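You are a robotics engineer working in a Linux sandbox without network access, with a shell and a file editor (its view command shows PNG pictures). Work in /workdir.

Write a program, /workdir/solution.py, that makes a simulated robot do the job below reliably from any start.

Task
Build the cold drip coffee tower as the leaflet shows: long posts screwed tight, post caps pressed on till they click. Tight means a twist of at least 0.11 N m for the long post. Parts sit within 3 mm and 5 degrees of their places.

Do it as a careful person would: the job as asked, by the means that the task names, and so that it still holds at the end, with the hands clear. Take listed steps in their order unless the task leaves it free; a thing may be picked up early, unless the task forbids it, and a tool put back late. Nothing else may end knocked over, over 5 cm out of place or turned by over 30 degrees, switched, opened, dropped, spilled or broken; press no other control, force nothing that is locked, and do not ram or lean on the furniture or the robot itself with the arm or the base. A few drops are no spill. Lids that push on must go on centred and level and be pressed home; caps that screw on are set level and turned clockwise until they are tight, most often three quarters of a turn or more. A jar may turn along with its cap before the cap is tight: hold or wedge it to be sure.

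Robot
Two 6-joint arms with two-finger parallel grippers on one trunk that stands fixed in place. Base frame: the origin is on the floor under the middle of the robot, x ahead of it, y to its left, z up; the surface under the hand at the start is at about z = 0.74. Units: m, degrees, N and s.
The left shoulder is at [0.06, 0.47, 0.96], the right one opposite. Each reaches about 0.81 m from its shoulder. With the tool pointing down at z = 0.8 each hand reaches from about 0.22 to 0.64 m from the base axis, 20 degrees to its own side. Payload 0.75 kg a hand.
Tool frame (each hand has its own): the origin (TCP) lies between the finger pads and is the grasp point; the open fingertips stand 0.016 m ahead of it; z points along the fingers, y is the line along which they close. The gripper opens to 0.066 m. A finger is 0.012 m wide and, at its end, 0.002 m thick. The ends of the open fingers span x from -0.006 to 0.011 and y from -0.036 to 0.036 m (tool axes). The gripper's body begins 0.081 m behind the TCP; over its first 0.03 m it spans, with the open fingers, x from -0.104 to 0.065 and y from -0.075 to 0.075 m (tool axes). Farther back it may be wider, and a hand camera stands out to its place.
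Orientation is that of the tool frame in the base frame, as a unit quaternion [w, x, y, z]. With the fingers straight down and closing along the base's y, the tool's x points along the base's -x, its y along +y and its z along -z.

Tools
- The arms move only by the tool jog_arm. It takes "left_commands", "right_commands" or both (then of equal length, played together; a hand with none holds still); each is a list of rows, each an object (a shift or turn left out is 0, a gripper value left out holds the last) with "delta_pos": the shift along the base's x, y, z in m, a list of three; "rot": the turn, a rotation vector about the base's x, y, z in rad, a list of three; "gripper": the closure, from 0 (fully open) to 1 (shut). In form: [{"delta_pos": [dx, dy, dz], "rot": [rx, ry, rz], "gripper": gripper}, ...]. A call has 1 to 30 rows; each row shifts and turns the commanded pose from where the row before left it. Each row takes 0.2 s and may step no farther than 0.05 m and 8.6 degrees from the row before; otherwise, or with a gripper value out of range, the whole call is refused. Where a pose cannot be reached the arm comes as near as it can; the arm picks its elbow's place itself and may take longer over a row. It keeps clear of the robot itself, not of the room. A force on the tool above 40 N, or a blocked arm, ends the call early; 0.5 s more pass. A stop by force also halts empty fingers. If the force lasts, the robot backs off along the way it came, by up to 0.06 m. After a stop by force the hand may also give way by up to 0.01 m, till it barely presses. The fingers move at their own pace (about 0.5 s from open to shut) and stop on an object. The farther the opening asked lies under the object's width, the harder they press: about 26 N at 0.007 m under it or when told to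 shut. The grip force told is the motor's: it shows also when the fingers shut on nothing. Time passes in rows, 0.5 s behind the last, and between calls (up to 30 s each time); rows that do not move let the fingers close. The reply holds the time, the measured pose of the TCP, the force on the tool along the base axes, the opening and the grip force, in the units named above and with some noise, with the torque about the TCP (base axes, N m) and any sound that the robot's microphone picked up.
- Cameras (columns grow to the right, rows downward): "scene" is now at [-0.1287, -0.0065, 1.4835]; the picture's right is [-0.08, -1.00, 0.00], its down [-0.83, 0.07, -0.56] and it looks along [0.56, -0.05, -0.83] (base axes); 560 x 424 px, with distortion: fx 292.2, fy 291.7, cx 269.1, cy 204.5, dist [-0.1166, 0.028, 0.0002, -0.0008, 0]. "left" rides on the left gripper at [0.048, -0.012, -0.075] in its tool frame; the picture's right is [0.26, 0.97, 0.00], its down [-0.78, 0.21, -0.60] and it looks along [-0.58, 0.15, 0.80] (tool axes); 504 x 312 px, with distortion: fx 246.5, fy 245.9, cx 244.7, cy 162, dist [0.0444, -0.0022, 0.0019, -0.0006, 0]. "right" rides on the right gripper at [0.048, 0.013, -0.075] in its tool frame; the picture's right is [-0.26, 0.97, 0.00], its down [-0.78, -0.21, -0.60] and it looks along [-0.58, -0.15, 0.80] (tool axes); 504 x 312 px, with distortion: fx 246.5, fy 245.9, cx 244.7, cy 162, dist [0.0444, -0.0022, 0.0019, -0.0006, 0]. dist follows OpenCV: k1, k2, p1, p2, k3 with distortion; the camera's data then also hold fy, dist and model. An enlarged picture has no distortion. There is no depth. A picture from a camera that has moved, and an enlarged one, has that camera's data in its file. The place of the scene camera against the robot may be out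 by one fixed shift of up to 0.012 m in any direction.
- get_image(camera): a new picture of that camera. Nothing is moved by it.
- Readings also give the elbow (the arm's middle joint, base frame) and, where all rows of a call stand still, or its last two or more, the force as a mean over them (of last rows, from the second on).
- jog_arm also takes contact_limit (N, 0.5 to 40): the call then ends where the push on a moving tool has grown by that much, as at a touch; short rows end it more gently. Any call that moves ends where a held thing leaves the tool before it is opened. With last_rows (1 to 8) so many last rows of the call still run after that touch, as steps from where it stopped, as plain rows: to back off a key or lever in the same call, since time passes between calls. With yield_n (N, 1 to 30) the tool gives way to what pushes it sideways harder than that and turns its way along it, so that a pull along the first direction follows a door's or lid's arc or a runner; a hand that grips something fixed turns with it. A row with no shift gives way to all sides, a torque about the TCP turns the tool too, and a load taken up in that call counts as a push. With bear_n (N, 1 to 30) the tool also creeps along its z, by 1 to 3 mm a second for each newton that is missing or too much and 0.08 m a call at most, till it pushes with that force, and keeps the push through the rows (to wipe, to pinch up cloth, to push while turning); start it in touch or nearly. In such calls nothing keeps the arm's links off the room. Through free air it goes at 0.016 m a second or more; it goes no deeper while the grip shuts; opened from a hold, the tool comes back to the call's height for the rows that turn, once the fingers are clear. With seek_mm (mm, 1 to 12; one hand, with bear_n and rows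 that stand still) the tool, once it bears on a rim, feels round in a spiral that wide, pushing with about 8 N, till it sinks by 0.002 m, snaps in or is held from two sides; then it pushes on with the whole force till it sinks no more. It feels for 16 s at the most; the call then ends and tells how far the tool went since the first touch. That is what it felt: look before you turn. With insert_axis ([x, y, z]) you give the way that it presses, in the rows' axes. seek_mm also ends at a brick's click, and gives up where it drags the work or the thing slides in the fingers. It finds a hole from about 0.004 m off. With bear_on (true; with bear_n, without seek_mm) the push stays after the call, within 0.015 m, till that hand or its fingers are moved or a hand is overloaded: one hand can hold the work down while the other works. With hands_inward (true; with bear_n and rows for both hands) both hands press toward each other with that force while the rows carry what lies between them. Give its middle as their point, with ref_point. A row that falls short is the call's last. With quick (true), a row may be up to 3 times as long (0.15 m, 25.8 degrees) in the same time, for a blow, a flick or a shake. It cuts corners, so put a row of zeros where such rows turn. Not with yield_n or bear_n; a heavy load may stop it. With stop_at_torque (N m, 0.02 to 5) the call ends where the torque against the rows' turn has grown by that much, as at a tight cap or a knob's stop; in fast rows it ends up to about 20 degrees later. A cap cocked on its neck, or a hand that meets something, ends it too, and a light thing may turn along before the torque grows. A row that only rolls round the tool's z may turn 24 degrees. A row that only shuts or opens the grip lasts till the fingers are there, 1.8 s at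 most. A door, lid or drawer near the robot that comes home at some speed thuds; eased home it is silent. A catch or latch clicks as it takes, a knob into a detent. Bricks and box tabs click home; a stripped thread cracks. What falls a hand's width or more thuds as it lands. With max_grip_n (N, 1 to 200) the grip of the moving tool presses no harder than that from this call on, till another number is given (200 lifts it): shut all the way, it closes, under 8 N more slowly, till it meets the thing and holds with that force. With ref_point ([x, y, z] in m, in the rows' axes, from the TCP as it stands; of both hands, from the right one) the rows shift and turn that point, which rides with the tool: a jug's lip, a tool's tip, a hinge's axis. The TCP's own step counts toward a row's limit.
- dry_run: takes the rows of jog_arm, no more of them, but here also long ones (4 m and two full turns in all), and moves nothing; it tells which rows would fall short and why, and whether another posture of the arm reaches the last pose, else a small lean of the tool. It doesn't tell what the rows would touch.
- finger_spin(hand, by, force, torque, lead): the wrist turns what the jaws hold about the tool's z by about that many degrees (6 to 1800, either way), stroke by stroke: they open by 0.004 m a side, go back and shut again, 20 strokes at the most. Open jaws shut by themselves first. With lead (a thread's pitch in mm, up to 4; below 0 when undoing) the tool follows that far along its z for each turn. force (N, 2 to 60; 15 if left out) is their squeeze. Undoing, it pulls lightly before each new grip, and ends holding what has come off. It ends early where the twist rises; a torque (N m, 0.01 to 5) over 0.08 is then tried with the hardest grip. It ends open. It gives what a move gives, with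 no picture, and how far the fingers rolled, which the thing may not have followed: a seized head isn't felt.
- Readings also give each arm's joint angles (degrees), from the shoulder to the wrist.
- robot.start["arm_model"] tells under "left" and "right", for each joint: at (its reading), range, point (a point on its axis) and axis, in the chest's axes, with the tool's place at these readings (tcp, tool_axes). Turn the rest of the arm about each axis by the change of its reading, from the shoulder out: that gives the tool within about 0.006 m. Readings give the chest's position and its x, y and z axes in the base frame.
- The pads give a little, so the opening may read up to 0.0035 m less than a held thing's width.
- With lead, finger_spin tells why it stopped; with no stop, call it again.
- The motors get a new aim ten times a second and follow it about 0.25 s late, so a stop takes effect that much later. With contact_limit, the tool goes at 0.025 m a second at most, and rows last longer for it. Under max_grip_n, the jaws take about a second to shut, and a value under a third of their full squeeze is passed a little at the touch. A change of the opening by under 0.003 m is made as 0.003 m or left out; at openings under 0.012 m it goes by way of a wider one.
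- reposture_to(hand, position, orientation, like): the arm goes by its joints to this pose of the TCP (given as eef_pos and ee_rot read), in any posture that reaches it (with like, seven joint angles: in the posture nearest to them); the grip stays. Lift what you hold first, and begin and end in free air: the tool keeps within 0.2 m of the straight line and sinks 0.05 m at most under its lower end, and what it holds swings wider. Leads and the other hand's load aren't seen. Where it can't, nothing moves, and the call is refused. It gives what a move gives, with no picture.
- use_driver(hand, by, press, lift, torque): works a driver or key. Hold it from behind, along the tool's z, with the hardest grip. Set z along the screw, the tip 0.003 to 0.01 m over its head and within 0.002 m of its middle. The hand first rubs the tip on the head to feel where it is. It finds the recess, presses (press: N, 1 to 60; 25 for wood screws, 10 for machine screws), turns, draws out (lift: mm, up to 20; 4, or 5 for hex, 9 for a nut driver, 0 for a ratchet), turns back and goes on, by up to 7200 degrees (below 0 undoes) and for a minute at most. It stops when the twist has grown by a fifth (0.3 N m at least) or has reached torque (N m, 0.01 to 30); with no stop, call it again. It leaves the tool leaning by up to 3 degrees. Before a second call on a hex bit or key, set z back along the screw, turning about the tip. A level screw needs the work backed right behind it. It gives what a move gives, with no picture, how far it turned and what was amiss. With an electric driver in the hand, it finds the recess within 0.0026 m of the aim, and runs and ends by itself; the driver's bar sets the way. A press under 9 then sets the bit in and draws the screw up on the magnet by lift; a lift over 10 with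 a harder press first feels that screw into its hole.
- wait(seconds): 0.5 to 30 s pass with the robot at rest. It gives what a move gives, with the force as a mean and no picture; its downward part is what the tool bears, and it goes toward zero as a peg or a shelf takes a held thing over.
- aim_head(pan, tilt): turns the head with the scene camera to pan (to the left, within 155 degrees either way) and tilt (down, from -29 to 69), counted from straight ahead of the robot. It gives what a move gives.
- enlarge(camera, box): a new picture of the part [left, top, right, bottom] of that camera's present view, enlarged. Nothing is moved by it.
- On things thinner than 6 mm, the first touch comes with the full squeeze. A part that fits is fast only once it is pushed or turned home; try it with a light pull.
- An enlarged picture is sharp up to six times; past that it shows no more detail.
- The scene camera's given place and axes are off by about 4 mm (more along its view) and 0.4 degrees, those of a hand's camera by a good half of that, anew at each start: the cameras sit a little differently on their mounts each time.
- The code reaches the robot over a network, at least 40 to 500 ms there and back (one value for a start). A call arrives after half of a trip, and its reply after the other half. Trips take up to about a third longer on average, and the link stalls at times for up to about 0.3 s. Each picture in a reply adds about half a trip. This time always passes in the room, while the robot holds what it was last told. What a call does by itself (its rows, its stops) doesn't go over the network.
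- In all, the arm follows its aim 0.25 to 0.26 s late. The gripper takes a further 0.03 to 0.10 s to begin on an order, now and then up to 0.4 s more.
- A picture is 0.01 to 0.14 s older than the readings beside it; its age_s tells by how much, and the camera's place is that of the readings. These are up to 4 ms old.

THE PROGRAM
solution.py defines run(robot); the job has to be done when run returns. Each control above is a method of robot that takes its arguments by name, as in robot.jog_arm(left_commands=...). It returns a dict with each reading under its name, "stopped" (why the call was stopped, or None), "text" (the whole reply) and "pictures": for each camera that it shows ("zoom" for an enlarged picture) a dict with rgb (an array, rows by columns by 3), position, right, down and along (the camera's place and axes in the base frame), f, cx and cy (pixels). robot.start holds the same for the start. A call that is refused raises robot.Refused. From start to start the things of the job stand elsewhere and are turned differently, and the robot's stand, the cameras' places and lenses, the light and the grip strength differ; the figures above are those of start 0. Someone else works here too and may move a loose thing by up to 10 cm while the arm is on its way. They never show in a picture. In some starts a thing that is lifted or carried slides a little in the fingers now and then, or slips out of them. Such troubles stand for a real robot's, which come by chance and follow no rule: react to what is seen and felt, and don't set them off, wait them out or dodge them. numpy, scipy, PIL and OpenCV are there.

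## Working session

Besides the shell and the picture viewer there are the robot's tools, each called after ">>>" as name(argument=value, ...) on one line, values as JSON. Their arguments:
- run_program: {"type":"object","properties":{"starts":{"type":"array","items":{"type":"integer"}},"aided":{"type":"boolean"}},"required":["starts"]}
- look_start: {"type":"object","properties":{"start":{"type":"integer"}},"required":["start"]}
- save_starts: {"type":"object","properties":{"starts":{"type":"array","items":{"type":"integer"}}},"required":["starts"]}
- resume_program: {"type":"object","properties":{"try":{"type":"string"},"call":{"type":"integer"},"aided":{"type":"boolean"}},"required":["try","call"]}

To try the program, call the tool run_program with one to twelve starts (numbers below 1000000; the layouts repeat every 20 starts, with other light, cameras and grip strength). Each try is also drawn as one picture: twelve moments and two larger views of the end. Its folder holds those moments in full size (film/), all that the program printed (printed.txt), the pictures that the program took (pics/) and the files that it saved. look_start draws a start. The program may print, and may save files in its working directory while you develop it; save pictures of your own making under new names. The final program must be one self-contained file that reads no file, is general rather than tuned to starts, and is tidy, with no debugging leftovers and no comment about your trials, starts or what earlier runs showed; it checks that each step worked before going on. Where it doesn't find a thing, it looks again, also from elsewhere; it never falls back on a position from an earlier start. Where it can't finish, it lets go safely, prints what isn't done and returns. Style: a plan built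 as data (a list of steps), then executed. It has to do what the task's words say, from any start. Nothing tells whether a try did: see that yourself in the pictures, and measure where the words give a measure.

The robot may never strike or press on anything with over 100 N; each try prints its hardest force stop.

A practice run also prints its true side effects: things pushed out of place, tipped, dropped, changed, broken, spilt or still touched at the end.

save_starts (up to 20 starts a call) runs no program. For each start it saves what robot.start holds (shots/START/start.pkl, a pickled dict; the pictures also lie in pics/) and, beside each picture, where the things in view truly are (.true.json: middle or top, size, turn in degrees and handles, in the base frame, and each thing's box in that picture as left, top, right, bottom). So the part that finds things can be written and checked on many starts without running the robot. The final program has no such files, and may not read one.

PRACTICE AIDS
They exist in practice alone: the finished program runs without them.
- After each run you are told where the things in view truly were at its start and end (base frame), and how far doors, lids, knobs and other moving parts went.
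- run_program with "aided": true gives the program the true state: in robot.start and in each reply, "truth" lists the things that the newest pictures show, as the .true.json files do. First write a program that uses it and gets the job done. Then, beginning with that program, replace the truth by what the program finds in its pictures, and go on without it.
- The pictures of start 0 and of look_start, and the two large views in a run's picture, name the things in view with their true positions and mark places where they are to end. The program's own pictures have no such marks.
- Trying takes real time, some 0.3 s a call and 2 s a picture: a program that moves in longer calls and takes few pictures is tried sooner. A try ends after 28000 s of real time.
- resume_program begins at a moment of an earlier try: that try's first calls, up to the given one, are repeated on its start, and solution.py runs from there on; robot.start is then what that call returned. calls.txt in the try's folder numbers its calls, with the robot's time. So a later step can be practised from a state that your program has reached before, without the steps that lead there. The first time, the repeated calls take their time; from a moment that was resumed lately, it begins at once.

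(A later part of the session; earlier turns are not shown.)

View /workdir/pics/a.png

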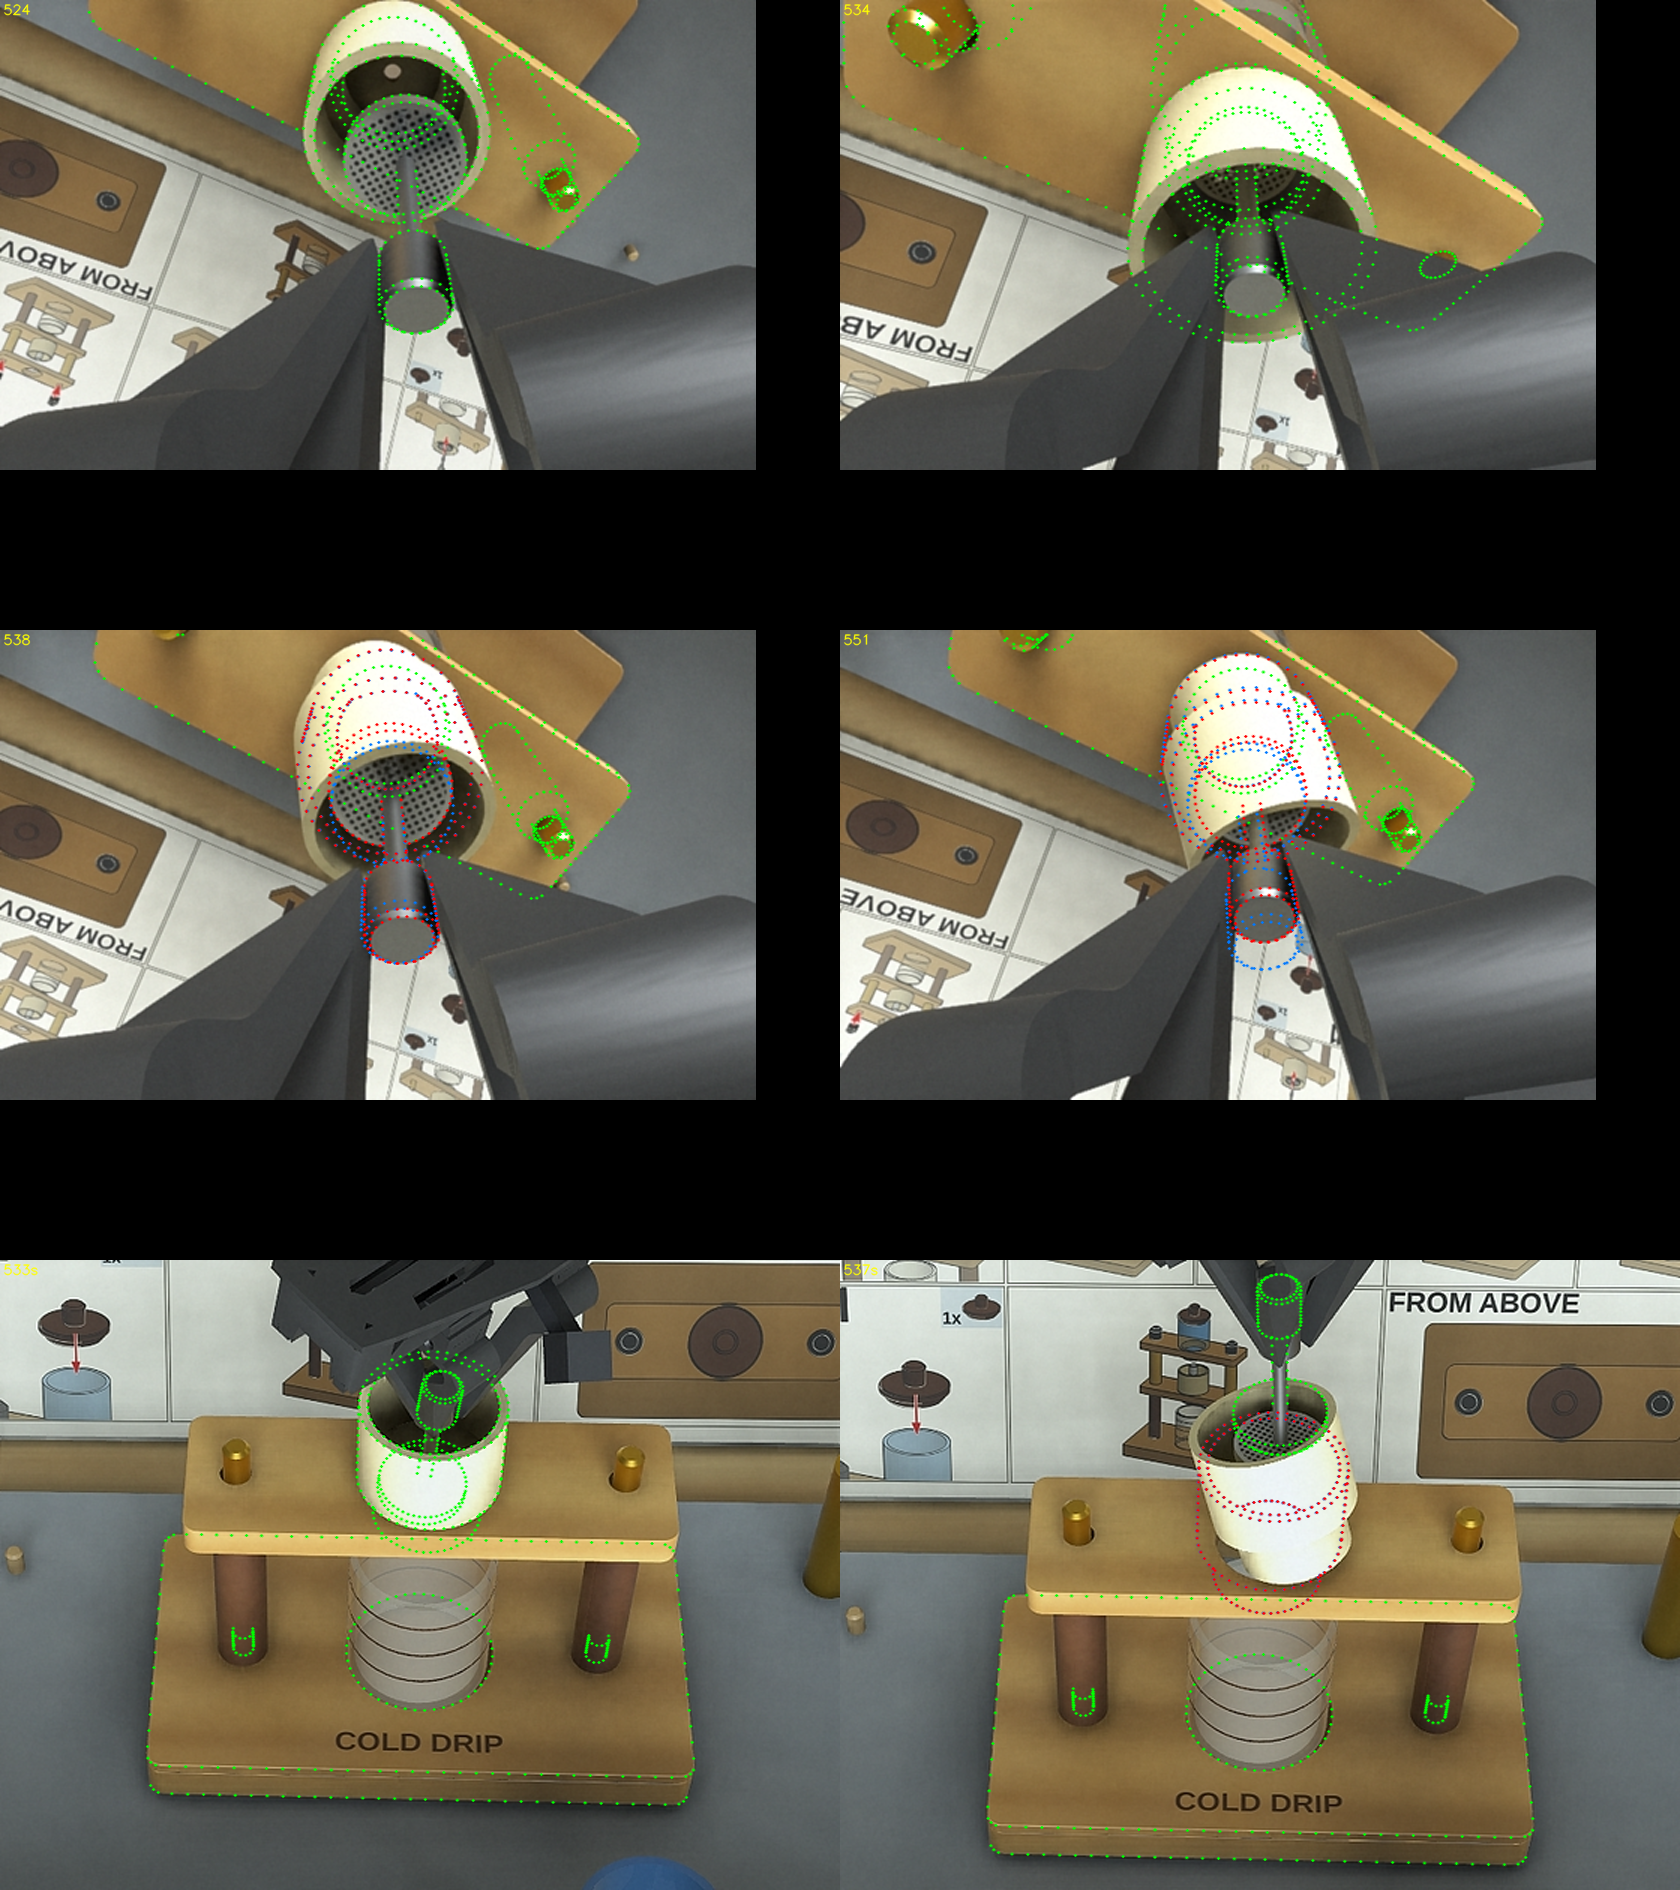

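```bash
cd /workdir && cat src/b_parts.py src/c_world.py
```

```text
# ---------------------------------------------------------------- the parts

def outside(a, b):
    """The distance to a corner region from the signed distances to its two sides."""
    return np.where((a > 0) & (b > 0), np.hypot(a, b), np.maximum(a, b))


@dataclass
class Shape:
    """A kind of part, in millimetres, with its origin in the middle of its foot and z up.

    rings are circular edges (x, radius, z), walls are cylinders that show a silhouette (x, radius, z from,
    z to), tubes are the solid matter (x, inner radius, outer radius, z from, z to), a slab is a board (half
    length, half width, corner radius, top) that may stand on feet, and holes are cut into it (x, radius, z from).
    grip is (height, width) of where the fingers take it from above, waist the height at which they take it
    from the side. tint is its colour against the mat's, as logarithms: brightness, red to green, blue to green.
    """
    height: float
    rings: list = field(default_factory=list)
    walls: list = field(default_factory=list)
    tubes: list = field(default_factory=list)
    slab: tuple = None
    feet: float = 0
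    holes: list = field(default_factory=list)
    grip: tuple = None
    waist: float = None
    tint: tuple = None

    def __post_init__(self):
        self.radius = MM * (np.hypot(*self.slab[:2]) if self.slab else max(tube[2] for tube in self.tubes))
        self.middle = UP * self.height * MM / 2
        self.size = np.hypot(self.radius, self.middle[2])
        points, tangents = [], []
        for x, r, z in self.rings:
            count = 48 if r > 12 else 24 if r > 5 else 12
            a = (np.arange(count) + 0.5) * 2 * np.pi / count
            points.append(np.c_[x + r * np.cos(a), r * np.sin(a), 0 * a + z])
            tangents.append(np.c_[-np.sin(a), np.cos(a), 0 * a])
        if self.slab:
            length, width, corner, top = self.slab
            along, across, a = np.linspace(0.03, 1, 16), np.linspace(0.07, 1, 7), np.array([0.4, 0.785, 1.17])
            quarter = np.r_[np.c_[along * (length - corner - 3), 0 * along + width, 0 * along + 1, 0 * along],
                            np.c_[0 * across + length, across * (width - corner - 3), 0 * across, 0 * across + 1],
                            np.c_[length - corner * (1 - np.cos(a)), width - corner * (1 - np.sin(a)),
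                                  -np.sin(a), np.cos(a)]]
            rim = np.vstack([quarter * [sx, sy, sx, sy] for sx in (1, -1) for sy in (1, -1)])
            for z in (self.feet, top):
                points.append(np.c_[rim[:, :2], np.full(len(rim), z)])
                tangents.append(np.c_[rim[:, 2:], np.zeros(len(rim))])
        self.edge_points, self.edge_tangents = np.vstack(points) * MM, np.vstack(tangents)

    def outline(self, eye):
        """Points on the edges and on the silhouettes seen from the eye, with their tangents."""
        points, tangents = [self.edge_points], [self.edge_tangents]
        for x, r, z0, z1 in self.walls:
            towards = eye[:2] / MM - [x, 0]
            heights = z0 + (z1 - z0) * (np.arange(10) + 0.5) / 10
            for sign in (1, -1):
                a = np.arctan2(towards[1], towards[0]) + sign * np.arccos(min(r / (norm(towards) + 1e-9), 1))
                points.append(np.c_[np.full(10, x + r * np.cos(a)), np.full(10, r * np.sin(a)), heights] * MM)
                tangents.append(np.tile(UP, (10, 1)))
        return np.vstack(points), np.vstack(tangents)

    def hides(self, points, eye, grown=-0.25):
        """Which points this shape, grown by so many millimetres, hides from the eye."""
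        p = points / MM
        d = eye / MM - p
        rise = np.where(abs(d[:, 2]) < 1e-6, 1e-6, d[:, 2])

        def stretch(z0, z1):
            a, b = (z0 - grown - p[:, 2]) / rise, (z1 + grown - p[:, 2]) / rise
            return np.maximum(np.minimum(a, b), 0), np.minimum(np.maximum(a, b), 1)

        def off_axis(x, t):
            return np.hypot(p[:, 0] + t * d[:, 0] - x, p[:, 1] + t * d[:, 1])

        hidden = np.zeros(len(p), bool)
        for x, inner, outer, z0, z1 in self.tubes:
            t0, t1 = stretch(z0, z1)
            nearest = -((p[:, 0] - x) * d[:, 0] + p[:, 1] * d[:, 1]) / (d[:, 0] ** 2 + d[:, 1] ** 2 + 1e-9)
            hidden |= ((t1 > t0) & (off_axis(x, np.minimum(np.maximum(nearest, t0), t1)) < outer + grown)
                       & (np.maximum(off_axis(x, t0), off_axis(x, t1)) > inner - grown))
        if self.slab:
            length, width, corner, top = self.slab
            t0, t1 = stretch(self.feet, top)
            s = p + (t0 + (t1 - t0) * np.linspace(0, 1, 7)[:, None])[..., None] * d
            inside = norm(np.maximum(abs(s[..., :2]) - [length - corner, width - corner], 0)) < corner + grown
            for x, r, z in self.holes:
                inside &= (np.hypot(s[..., 0] - x, s[..., 1]) > r - grown) | (s[..., 2] < z)
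            hidden |= inside.any(axis=0) & (t1 > t0)
        return hidden

    def distance(self, points):
        """How far the points lie outside the shape."""
        x, y, z = np.moveaxis(points / MM, -1, 0)
        gaps = []
        for x0, inner, outer, z0, z1 in self.tubes:
            r = np.hypot(x - x0, y)
            gaps.append((np.maximum(r - outer, inner - r) if inner else r - outer, np.maximum(z - z1, z0 - z)))
        if self.slab:
            length, width, _, top = self.slab
            gaps.append((outside(abs(x) - length, abs(y) - width), np.maximum(z - top, -z)))
        return MM * np.min([outside(*gap) for gap in gaps], axis=0)

    def skin(self):
        """Points spread over the outside."""
        if self.slab:
            return np.vstack([self.edge_points[::2], np.outer(np.linspace(-0.8, 0.8, 13), [self.slab[0] * MM, 0, 0])])
        a = np.arange(12) * np.pi / 6
        rings = [np.c_[x + r * np.cos(a), r * np.sin(a), 0 * a + z] for x, _, r, z0, z1 in self.tubes
                 for z in np.linspace(z0, z1, 2 + int((z1 - z0) / 15))]
        return MM * np.vstack([*rings, np.zeros(3)])


def post(shoulder, height, grip, tint):
    return Shape(height, rings=[(0, 9.9, 0), (0, 9.9, shoulder), (0, 4.95, height - 1.5), (0, 3.5, height)],
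                 walls=[(0, 9.9, 0, shoulder), (0, 4.95, shoulder, height - 1.5)],
                 tubes=[(0, 0, 9.9, 0, shoulder), (0, 0, 4.95, shoulder, height - 1.5)],
                 grip=(grip, 20), waist=grip - 10, tint=tint)


def cup(height, inner_rings, tint):
    return Shape(height, rings=[(0, 19.75, 0), (0, 26, 20), (0, 26, height), (0, 23, height)] + inner_rings,
                 walls=[(0, 19.75, 0, 20), (0, 26, 20, height)],
                 tubes=[(0, 23, 26, 20, height), (0, 16.75, 26, 20, 21), (0, 16.75, 19.75, 0, 20), (0, 0, 19.75, 0, 4)],
                 grip=(height - 14, 52), waist=height - 18, tint=tint)


POST_X = 70
SHAPES = {
    "mat": Shape(8, slab=(370, 138, 15, 8)),
    "leaflet": Shape(3, slab=(210, 148.5, 1, 3)),
    "peg": Shape(11, rings=[(0, 4, 11)], tubes=[(0, 0, 4, 0, 11)], grip=(15, 8)),
    "base": Shape(34, rings=[(0, 29, 22)] + [(x, 4, z) for x in (POST_X, -POST_X) for z in (22, 33)],
                  walls=[(x, 4, 22, 33) for x in (POST_X, -POST_X)],
                  tubes=[(x, 0, 4, 22, 34) for x in (POST_X, -POST_X)], slab=(105, 58, 6, 22), feet=3,
                  holes=[(0, 29, 17)], grip=(38, 8), tint=(0.14, 0.27, -0.41)),
    "long post": post(90, 117, 66, (-0.3, 0.35, -0.22)),
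    "short post": post(70, 92, 52, (-0.62, 0.3, -1.0)),
    "carafe": Shape(66, rings=[(0, 28, 0), (0, 28, 66), (0, 25, 66)], walls=[(0, 28, 0, 66)],
                    tubes=[(0, 25, 28, 0, 66), (0, 0, 28, 0, 4)], grip=(52, 56), waist=44, tint=(0.25, 0.03, 0.02)),
    "shelf": Shape(12, rings=[(x, r, z) for x, r in ((0, 20.75), (POST_X, 5.5), (-POST_X, 5.5)) for z in (0, 12)],
                   slab=(88, 28, 6, 12), holes=[(0, 20.75, -9), (POST_X, 5.5, -9), (-POST_X, 5.5, -9)],
                   grip=(14, 56), tint=(0.06, 0.27, -0.41)),
    "filter cup": cup(56, [(0, 16.75, 20.3)], (0.5, 0.07, -0.16)),
    "water cup": cup(72, [], (-0.15, -0.4, 0.46)),
    "stem filter": Shape(62, rings=[(0, 14.5, 0), (0, 16, 1.5), (0, 16, 6), (0, 7, 46), (0, 7, 61), (0, 6, 62)],
                         walls=[(0, 2.5, 8, 46), (0, 7, 46, 61)],
                         tubes=[(0, 0, 14.5, 0, 6), (0, 0, 16, 1.5, 6), (0, 0, 2.5, 0, 46), (0, 0, 7, 46, 61)],
                         grip=(61, 14), waist=54, tint=(-0.1, 0.04, 0.03)),
    "cap": Shape(19, rings=[(0, 5.5, 0), (0, 10, 0), (0, 10, 15), (0, 6, 19)], walls=[(0, 10, 0, 15)],
                 tubes=[(0, 0, 10, 0, 15), (0, 0, 6, 0, 19)], grip=(15, 20), waist=9, tint=(-0.85, 0.02, 0.06)),
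    "lid": Shape(28, rings=[(0, 27, 7), (0, 27, 11), (0, 26, 12), (0, 8, 12), (0, 9, 26), (0, 7, 28)],
                 walls=[(0, 8.6, 18, 23)],
                 tubes=[(0, 0, 27, 7, 11), (0, 0, 22, 0, 12), (0, 0, 8, 0, 27), (0, 0, 9, 23, 26)],
                 grip=(29, 18), waist=22, tint=(-0.55, 0.3, -0.16)),
}
TRUNK = [(Shape(135, slab=(600, 100, 1, 135)), pose([0.078, 0, TABLE_TOP], UP * 90 * DEG))] + [
    (Shape(260, rings=[(0, 110, 260)], tubes=[(0, 0, 110, 0, 260)]), pose([*SHOULDER[side][:2], TABLE_TOP]))
    for side in SIDES]


@dataclass(eq=False)
class Part:
    """A thing in the room. Its pose is kept relative to what carries it: a part, a hand or (None) the room."""
    kind: str
    local: np.ndarray
    carrier: object
    slot: slice
    found: bool = False

    @property
    def shape(self):
        return SHAPES[self.kind]

    @property
    def fallen(self):
        return not self.shape.slab and tilt(self.local) > 0.3

    @property
    def known(self):
        return self.found and (not isinstance(self.carrier, Part) or self.carrier.known)


def level_spread(shape, where, turn, shift):
    """A covariance in the room's axes about a part's middle, as one of the part's own twist."""
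    carry = adjoint(inverse(where) @ pose(apply(where, shape.middle)))
    return carry @ spread(turn, shift) @ carry.T


def grip_spread(part, turn, shift):
    """A covariance in the tool's axes about the middle of the pads, as one of the held part's own twist."""
    carry = adjoint(inverse(part.local) @ pose(UP * PAD_AHEAD))
    return carry @ spread(turn, shift) @ carry.T

# ---------------------------------------------------------------- what is known of the robot and the parts

JOINT_ERROR = np.r_[1.0, 1.0, 1.0, 2.5, 2.5, 2.5, 1.5, 1.5, 3.0, 3.0] * DEG
JOINT_DRIFT = np.r_[0.03, 0.03, 0.04, 0.08, 0.08, 0.08, 0, 0, 0, 0] * DEG


class World:
    """A Kalman filter over the errors of the arms and cameras and the poses of all parts.

    Each arm has an offset for every joint and a sag under gravity for four of them. Poses come with their
    slope: the twist, in the base frame, that each entry of the state gives them.
    """

    def __init__(self):
        self.state, self.cov = np.zeros(0), np.zeros((0, 0))
        self.stock = []
        self.arm_error = {side: self.extend(np.diag(JOINT_ERROR ** 2)) for side in SIDES}
        self.camera_error = {side: self.extend(spread(0.3, 2)) for side in SIDES}
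        self.camera_error["scene"] = self.extend(spread(0.5, 9))
        self.shake = {camera: self.extend(spread(0, 0)) for camera in self.camera_error}
        self.table = Part("table", np.eye(4), None, self.extend(spread((0.1, 0.1, 0), (0, 0, 1.5))), found=True)
        self.reading, self.joints, self.gap = {}, {}, {}

    @property
    def parts(self):
        return [part for part in self.stock if part.known]

    def extend(self, cov):
        slot = slice(len(self.state), len(self.state) + len(cov))
        self.state = np.pad(self.state, (0, len(cov)))
        self.cov = np.pad(self.cov, (0, len(cov)))
        self.cov[slot, slot] = cov
        return slot

    def renew(self, slot, cov):
        self.state[slot] = self.cov[slot] = self.cov[:, slot] = 0
        self.cov[slot, slot] = cov

    def add(self, kind):
        self.stock.append(Part(kind, np.eye(4), self.table, self.extend(spread(0, 0))))
        return self.stock[-1]

    def restart(self, part, where, cov):
        """Forgets what was known of the part and puts it on the table anew."""
        part.local, part.carrier, part.found = inverse(self.table.local) @ where, self.table, True
        self.renew(part.slot, cov)

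    @contextmanager
    def supposing(self):
        """Whatever is learnt within this block is forgotten at its end."""
        state, cov = self.state.copy(), self.cov.copy()
        parts = [(part, part.local, part.carrier, part.found) for part in self.stock + [self.table]]
        yield
        self.state, self.cov = state, cov
        for part, *before in parts:
            part.local, part.carrier, part.found = before

    def loosen(self, part, cov):
        self.cov[part.slot, part.slot] += cov

    def jostle(self):
        """Allows for the play in the tower, whose parts may shift a little whenever it is touched."""
        for part in self.parts:
            if part.carrier not in (*SIDES, self.table) and part.kind != "long post":
                self.loosen(part, spread(0.3, (0.6, 0.6, 0.1)))

    def note_arm(self, side, reading, joints, gap):
        if side in self.joints:
            slot = self.arm_error[side]
            self.cov[slot, slot] += np.diag(JOINT_DRIFT ** 2) * min(norm(joints - self.joints[side]) / (30 * DEG), 2)
        self.reading[side], self.joints[side], self.gap[side] = reading, joints, gap

    def correction(self, side, q):
        """What turns the read pose of a hand into its true pose at these joint angles, and its slope."""
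        tool, twists = forward(side, q)
        weight_at = tool[:3, 3] - 0.11 * tool[:3, 2]
        levers = twists[5] + twists[0] * weight_at[1] - twists[1] * weight_at[0]
        terms = np.c_[np.eye(6), np.diag(levers)[:, 1:5]]
        slot = self.arm_error[side]
        true_tool, twists = forward(side, q + terms @ self.state[slot])
        slope = np.zeros((6, len(self.state)))
        slope[:, slot] = twists @ terms
        return true_tool @ inverse(tool), slope

    def reading_for(self, side, tool):
        """What the arm reads when its tool truly has this pose."""
        reading = tool
        for _ in range(4):
            reading = inverse(self.correction(side, joints_for(side, reading))[0]) @ tool
        return reading

    def frame(self, thing):
        """The pose and slope of a part, a hand or (None) the room."""
        if thing is None:
            return np.eye(4), np.zeros((6, len(self.state)))
        if thing in SIDES:
            fix, slope = self.correction(thing, self.joints[thing])
            return fix @ self.reading[thing], slope
        outer, slope = self.frame(thing.carrier)
        where = outer @ thing.local
        slope[:, thing.slot] += adjoint(where)
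        return where, slope

    def where(self, thing):
        return self.frame(thing)[0]

    def camera(self, picture):
        """The pose and slope of the camera that took the picture."""
        fix, slope = self.frame(None)
        if picture.camera in SIDES:
            fix, slope = self.correction(picture.camera, self.joints[picture.camera])
        where = fix @ picture.given
        for slot in (self.camera_error[picture.camera], self.shake[picture.camera]):
            where = where @ from_twist(self.state[slot])
            slope[:, slot] += adjoint(where)
        return where, slope

    def relative(self, part, frame):
        """The part's pose in another frame, and its slope as a twist in the part's own frame."""
        where, slope = self.frame(part)
        return inverse(frame[0]) @ where, adjoint(inverse(where)) @ (slope - frame[1])

    def learn(self, slope, information, pull, noise=0):
        """Takes in a measurement of slope @ state, given by its information matrix and vector."""
        cross = self.cov @ slope.T
        gain = cross @ np.linalg.inv(np.eye(len(slope)) + information @ (slope @ cross + noise))
        self.state += gain @ pull
        self.cov -= gain @ information @ cross.T
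        self.cov = (self.cov + self.cov.T) / 2
        for part in self.stock + [self.table]:
            part.local = part.local @ from_twist(self.state[part.slot])
            self.state[part.slot] = 0

    def tie(self, part, thing, wanted, cov):
        """Takes in that the part lies at the wanted pose in the thing's frame."""
        now, slope = self.relative(part, self.frame(thing))
        information = np.linalg.inv(cov)
        self.learn(slope, information, information @ to_twist(inverse(now) @ wanted))

    def hand_over(self, part, carrier):
        """From now on the part moves with this carrier."""
        local, slope = self.relative(part, self.frame(carrier))
        change = np.eye(len(self.state))
        change[part.slot] = slope
        self.cov = change @ self.cov @ change.T
        part.local, part.carrier = local, carrier

    def held_by(self, side):
        return next((part for part in self.parts if part.carrier == side), None)

    def of_kind(self, kind):
        return [part for part in self.parts if part.kind == kind]
```

```bash
cd /workdir && cat src/d_vision.py
```

```text
# ---------------------------------------------------------------- fitting outlines to pictures

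PICTURE_SIZE = {"scene": (560, 424), "left": (504, 312), "right": (504, 312)}
DIRECTIONS = 8
FEW, MANY = 14, 36


def camera_pose(data):
    u, _, v = np.linalg.svd(np.array([data["right"], data["down"], data["along"]]).T)
    m = pose(data["position"])
    m[:3, :3] = u @ v
    return m


class Picture:
    """A picture without distortion, with its camera's pose as the robot gave it."""

    def __init__(self, camera, rgb, given, focal, centre):
        self.camera, self.rgb, self.given, self.focal, self.centre = camera, rgb, given, focal, np.array(centre)
        self.smooth = cv2.GaussianBlur(rgb.astype(np.float32), (0, 0), 0.7)
        self.size = np.array(rgb.shape[1::-1])
        self.edge_maps = {}

    def pixels(self, points):
        return self.focal * points[..., :2] / np.maximum(points[..., 2:], 5 * MM) + self.centre

    def shows(self, pixels):
        return np.all((pixels > 2) & (pixels < self.size - 3), axis=-1)

    def sample(self, pixels):
        return cv2.remap(self.smooth, pixels.astype(np.float32), None, cv2.INTER_LINEAR,
                         borderMode=cv2.BORDER_REPLICATE)

    def edges_near(self, pixels, normals, reach):
        """For each pixel, the offset along its normal to the likeliest edge, and that edge's clearness (0 to 1)."""
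        step = max(0.5, reach / 12)
        offsets = np.arange(-reach - 2 * step, reach + 2.01 * step, step)
        line = pixels[:, None] + offsets[:, None] * normals[:, None]
        tangents = (normals @ [[0, 1], [-1, 0]])[:, None]
        profile = sum(self.sample(line + k * tangents) for k in (-2.4, -1.2, 0, 1.2, 2.4)) / 5
        level = np.sqrt(profile.mean(axis=(1, 2)) + 15)[:, None]
        slope = norm(profile[:, 2:] - profile[:, :-2]) / level / max(2 * step, 1) ** 0.5
        before, here, after, offsets = slope[:, :-2], slope[:, 1:-1], slope[:, 2:], offsets[2:-2]
        merit = np.where((here >= after) & (here > before),
                         np.minimum(here, 1.2) * np.exp(-0.5 * (offsets / (0.6 * reach)) ** 2), 0)
        best = np.arange(len(pixels)), merit.argmax(axis=1)
        a, b, c = before[best], here[best], after[best]
        found = offsets[best[1]] + step / 2 * np.clip((a - c) / np.minimum(a - 2 * b + c, -1e-6), -1, 1)
        return found, np.where(merit[best] > 0, np.clip((b - 0.12) / 0.35, 0, 1), 0)

    def edge_map(self, shrink):
        """For each direction, how much more of an edge there is at each place of the shrunk picture than around it."""
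        if shrink not in self.edge_maps:
            small = cv2.GaussianBlur(self.smooth, (0, 0), 0.4 * shrink)[::shrink, ::shrink]
            level = np.sqrt(cv2.blur(small.mean(axis=2), (7, 7)) + 15)
            gx, gy = cv2.Sobel(small, -1, 1, 0) / 8, cv2.Sobel(small, -1, 0, 1) / 8
            xx, xy, yy = (gx * gx).sum(axis=2), (gx * gy).sum(axis=2), (gy * gy).sum(axis=2)
            maps = []
            for a in np.arange(DIRECTIONS) * np.pi / DIRECTIONS:
                square = np.maximum(xx * np.cos(a) ** 2 + xy * np.sin(2 * a) + yy * np.sin(a) ** 2, 0)
                strength = np.minimum(np.sqrt(square) / level, 0.7) * (square / (xx + yy + 1e-3)) ** 2
                strength = strength.astype(np.float32)
                maps.append(cv2.GaussianBlur(strength, (0, 0), 1.0) - 0.7 * cv2.GaussianBlur(strength, (0, 0), 4))
            self.edge_maps[shrink] = np.array(maps)
        return self.edge_maps[shrink]

    def match(self, pixels, normals, shrink, maps=None):
        """How well each of a stack of outlines, all with these normals, lies on edges."""
        maps = self.edge_map(shrink) if maps is None else maps
        directions = np.round(np.arctan2(normals[:, 1], normals[:, 0]) / np.pi * DIRECTIONS).astype(int) % DIRECTIONS
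        x, y = np.moveaxis(np.clip(pixels / shrink + 0.5, 0, np.array(maps.shape[:0:-1]) - 1).astype(int), -1, 0)
        return (maps[directions, y, x] * self.shows(pixels)).mean(axis=-1)


@dataclass
class Outline:
    """The visible edge points of a shape, their pixels and normals, and how a twist moves them along the normals."""
    points: np.ndarray
    pixels: np.ndarray
    normals: np.ndarray
    slope: np.ndarray


@dataclass
class Fit:
    """A shape's pose in a camera's frame. support is the share of its visible outline that lies on edges."""
    where: np.ndarray
    information: np.ndarray
    pull: np.ndarray
    support: float
    count: int
    surprise: float
    slope: np.ndarray = None
    noise: np.ndarray = None
    moved: bool = False

    @property
    def good(self):
        return self.support > 0.6 + 3 / self.count and self.surprise < (5.5 if self.count >= MANY else 3.5)

    @property
    def bad(self):
        return self.count >= MANY and self.support < 0.6 - 5 / self.count

    def evidence(self, cov):
        """The log likelihood of the fit, up to a constant, if the pose was as unsure as cov says."""
        widening = np.eye(6) + self.information @ cov
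        return (self.pull @ cov @ np.linalg.solve(widening, self.pull) - np.linalg.slogdet(widening)[1]) / 2


def visible_outline(picture, shape, where, blockers=()):
    eye = inverse(where)[:3, 3]
    points, tangents = shape.outline(eye)
    seen = apply(where, points)
    keep = (seen[:, 2] > 15 * MM) & picture.shows(picture.pixels(seen)) & ~shape.hides(points, eye)
    for other, into_other in blockers:
        keep[keep] = ~other.hides(apply(into_other, seen[keep]), into_other[:3, 3], grown=1.0)
    points, seen = points[keep], seen[keep]
    pixels = picture.pixels(seen)
    along = picture.pixels(seen + 1e-4 * tangents[keep] @ where[:3, :3].T) - pixels
    normals = along @ [[0, 1], [-1, 0]] / (norm(along)[:, None] + 1e-12)
    push = np.c_[normals, -(normals * seen[:, :2]).sum(axis=1) / seen[:, 2]] * picture.focal / seen[:, 2:]
    push = push @ where[:3, :3]
    return Outline(points, pixels, normals, np.c_[np.cross(points, push), push])


def grid_search(picture, outline, centre, cov):
    """Tries a grid of the poses that cov allows around the centre. Gives the best few, and the grid's step in pixels."""
    root = np.linalg.cholesky(cov)
    _, sizes, axes = np.linalg.svd(outline.slope @ root / np.sqrt(len(outline.slope)), full_matrices=False)
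    step = 1.0
    while np.prod(2 * np.floor(3.3 * sizes / step) + 1) > 12000:
        step *= 1.15
    cells = np.stack(np.meshgrid(*[np.arange(-n, n + 1) for n in np.floor(3.3 * sizes / step)]), -1).reshape(-1, 6)
    sigmas = cells * step / (sizes + 1e-9)
    cells, sigmas = cells[norm(sigmas) < 3.6], sigmas[norm(sigmas) < 3.6]
    twists = sigmas @ axes @ root.T
    few = slice(None, None, 1 + len(outline.points) // 90)
    moved = outline.points[few] @ Rotation.from_rotvec(twists[:, :3]).as_matrix().transpose(0, 2, 1)
    pixels = picture.pixels(apply(centre, moved + twists[:, None, 3:]))
    shrink = int(np.clip(0.6 * step + 0.3, 1, 12))
    score = picture.match(pixels, outline.normals[few], shrink) * np.exp(-0.03 * norm(sigmas) ** 2)
    best = []
    while len(best) < 4 and score.max() > -1:
        best.append(centre @ from_twist(twists[score.argmax()]))
        score[norm(cells - cells[score.argmax()]) < 1.8] = -1
    return best, step


def refine(picture, shape, expected, prior, blockers, start, reach):
    """Gauss-Newton steps from a first pose, looking for edges ever nearer to the outline."""
    twist = to_twist(inverse(expected) @ start)
    for _ in range(10):
        outline = visible_outline(picture, shape, expected @ from_twist(twist), blockers)
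        count, slope = len(outline.points), outline.slope
        if count < FEW:
            return None
        tolerance = np.hypot(0.9, 0.25 * MM * np.median(norm(slope[:, 3:])))
        reach = max(reach, 2 * tolerance)
        offsets, clear = picture.edges_near(outline.pixels, outline.normals, reach)
        weights = clear / (1 + (offsets / (0.3 * reach)) ** 2) / (0.45 * tolerance) ** 2 * min(1, 50 / count)
        information = slope.T @ (slope * weights[:, None])
        pull = information @ twist + slope.T @ (weights * offsets)
        change = np.linalg.solve(prior + information, pull) - twist
        twist = twist + change
        if reach <= 2.1 * tolerance and abs(slope @ change).max() < 0.15 * tolerance:
            break
        reach *= 0.7
    support = np.mean(np.minimum(2 * clear, 1) * (abs(offsets - slope @ change) < tolerance))
    return Fit(expected @ from_twist(twist), information, pull, support, count, np.sqrt(twist @ prior @ twist))


def fit_outline(picture, shape, expected, cov, blockers=()):
    """Fits the shape near its expected pose, which is as unsure as cov says. None if too little of it shows."""
    outline = visible_outline(picture, shape, expected, blockers)
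    if len(outline.points) < FEW:
        return None
    doubt = np.sqrt(np.percentile(((outline.slope @ cov) * outline.slope).sum(axis=1), 80))
    prior, centre = np.linalg.inv(cov), expected
    best = refine(picture, shape, expected, prior, blockers, expected, min(3 * doubt, 6))
    for narrowing in (0, 2.5, 6) if doubt > 2 else ():
        nearby = np.linalg.inv(prior + outline.slope.T @ outline.slope / len(outline.slope) * (narrowing / doubt) ** 2)
        starts, step = grid_search(picture, outline, centre, nearby)
        fits = [refine(picture, shape, expected, prior, blockers, start, min(2 + 2 * step, 14)) for start in starts]
        best = max(filter(None, [best, *fits]), default=None,
                   key=lambda fit: (fit.support - 0.4) * fit.count ** 0.25 - 0.006 * fit.surprise ** 2)
        if best is None or not 0.4 < best.support < 0.86:
            break
        centre, outline = best.where, visible_outline(picture, shape, best.where, blockers)
    return best


def fit_noise(shape, where):
    """The error that a fit keeps however many edge points it has; it is largest along the line of sight.

    The things that are no part of the tower are modelled only roughly."""
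    sight = inverse(where)[:3, 3] - shape.middle
    noise = spread(np.degrees(0.15 * MM / shape.size), 0.08)
    noise[3:, 3:] += np.outer(sight, sight) * (0.12 * MM / shape.size) ** 2
    noise += spread(0.7, 5) * (shape.tint is None)
    to_foot = adjoint(pose(shape.middle))
    return to_foot @ noise @ to_foot.T


def robot_blocks(world, camera):
    """The blocks of the robot that a camera may see, with their poses."""
    blocks = [(TRUNK_BLOCK, np.eye(4))]
    for side in SIDES:
        hand = world.where(side)
        gap = world.gap[side] + (5 if world.held_by(side) else 1) * MM
        blocks += [(block, hand @ where) for block, where in finger_blocks(gap)]
        if side != camera:
            shoulder, elbow, wrist = links(side, world.joints[side])
            blocks += [(block, hand) for block in BODY_BLOCKS]
            blocks += [(LINK_BLOCK, frame_along(shoulder, elbow)), (LINK_BLOCK, frame_along(elbow, wrist))]
    return blocks


def blockers_among(solids, camera, shape, where):
    """Those of the solids that may stand between the camera and the shape, each with the camera's pose in its frame."""
    eye = camera[:3, 3]
    sight = apply(where, shape.middle) - eye
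    found = []
    for solid, place in solids:
        offset = apply(place, solid.middle) - eye
        if norm(offset - sight * np.clip(offset @ sight / (sight @ sight), 0, 1)) < shape.size + solid.size:
            found.append((solid, inverse(place) @ camera))
    return found


def slack_of(world, camera, part, subject):
    """How far a part may have been nudged, or have slid in the fingers, since it was seen.

    What a hand's camera shows beside its subject serves as a landmark and gets no slack."""
    if part.carrier in SIDES:
        return grip_spread(part, (2, 6, 2), (4, 0.8, 6))
    if part.carrier is not world.table or (camera in SIDES and part is not subject):
        return np.zeros((6, 6))
    if tilt(part.local) < 2 * DEG or part.kind == "leaflet":
        return level_spread(part.shape, part.local, (0, 0, 3), (5, 5, 0))
    return level_spread(part.shape, part.local, (1.5, 1.5, 4 if tilt(part.local) < 0.3 else 10), (6, 6, 1))


def fit_part(world, picture, part, slack=0):
    """Fits a part where it is expected, give or take the slack. None if too little of it shows."""
    camera = world.camera(picture)
    expected, slope = world.relative(part, camera)
    middle = apply(expected, part.shape.middle)
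    scale = picture.focal / max(middle[2], 0.02)
    beyond = (abs(picture.pixels(middle) - picture.size / 2) - picture.size / 2).max()
    if middle[2] < 0 or beyond > 2 * scale * part.shape.size or (scale * MM < 1.1 and part.shape.tint):
        return None
    solids = robot_blocks(world, picture.camera) + [(other.shape, world.where(other)) for other in world.parts
                                                    if other is not part and other.kind not in ("mat", "peg")]
    blockers = blockers_among(solids, camera[0], part.shape, camera[0] @ expected)
    noise = fit_noise(part.shape, expected)
    cov = slope @ world.cov @ slope.T + noise
    fit = fit_outline(picture, part.shape, expected, cov + slack, blockers)
    if fit:
        fit.slope, fit.noise = slope, noise
        fit.moved = (fit.good and fit.count >= MANY and fit.support > 0.75
                     and fit.evidence(cov + slack) > fit.evidence(cov) + 2)
        if not fit.moved:
            twist = to_twist(inverse(expected) @ fit.where)
            weight = np.linalg.solve(np.eye(6) + fit.information @ cov, fit.information)
            fit.surprise = np.sqrt(abs(twist @ weight @ twist))
        trace("fit", picture, part, fit, blockers, fit.moved)
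    return fit


def observe(world, picture, parts, subject=None, fresh=False):
    """Learns from each of the parts whose outline fits the picture well. Gives {part: fit} for all that should show.

    With fresh, the parts have only just been seen and get no slack."""
    fits, into_camera = {}, inverse(world.camera(picture)[0])

    def rank(part):
        points = apply(into_camera @ world.where(part), part.shape.edge_points)
        return part.carrier in SIDES, -part.shape.size * picture.shows(picture.pixels(points)).mean() ** 2

    for part in sorted(parts, key=rank):
        slack = 0 if fresh else slack_of(world, picture.camera, part, subject)
        fit = fit_part(world, picture, part, slack)
        if fit:
            fits[part] = fit
            if fit.moved:
                world.loosen(part, slack)
            if fit.good:
                world.learn(fit.slope, fit.information, fit.pull, fit.noise)
    return fits
```

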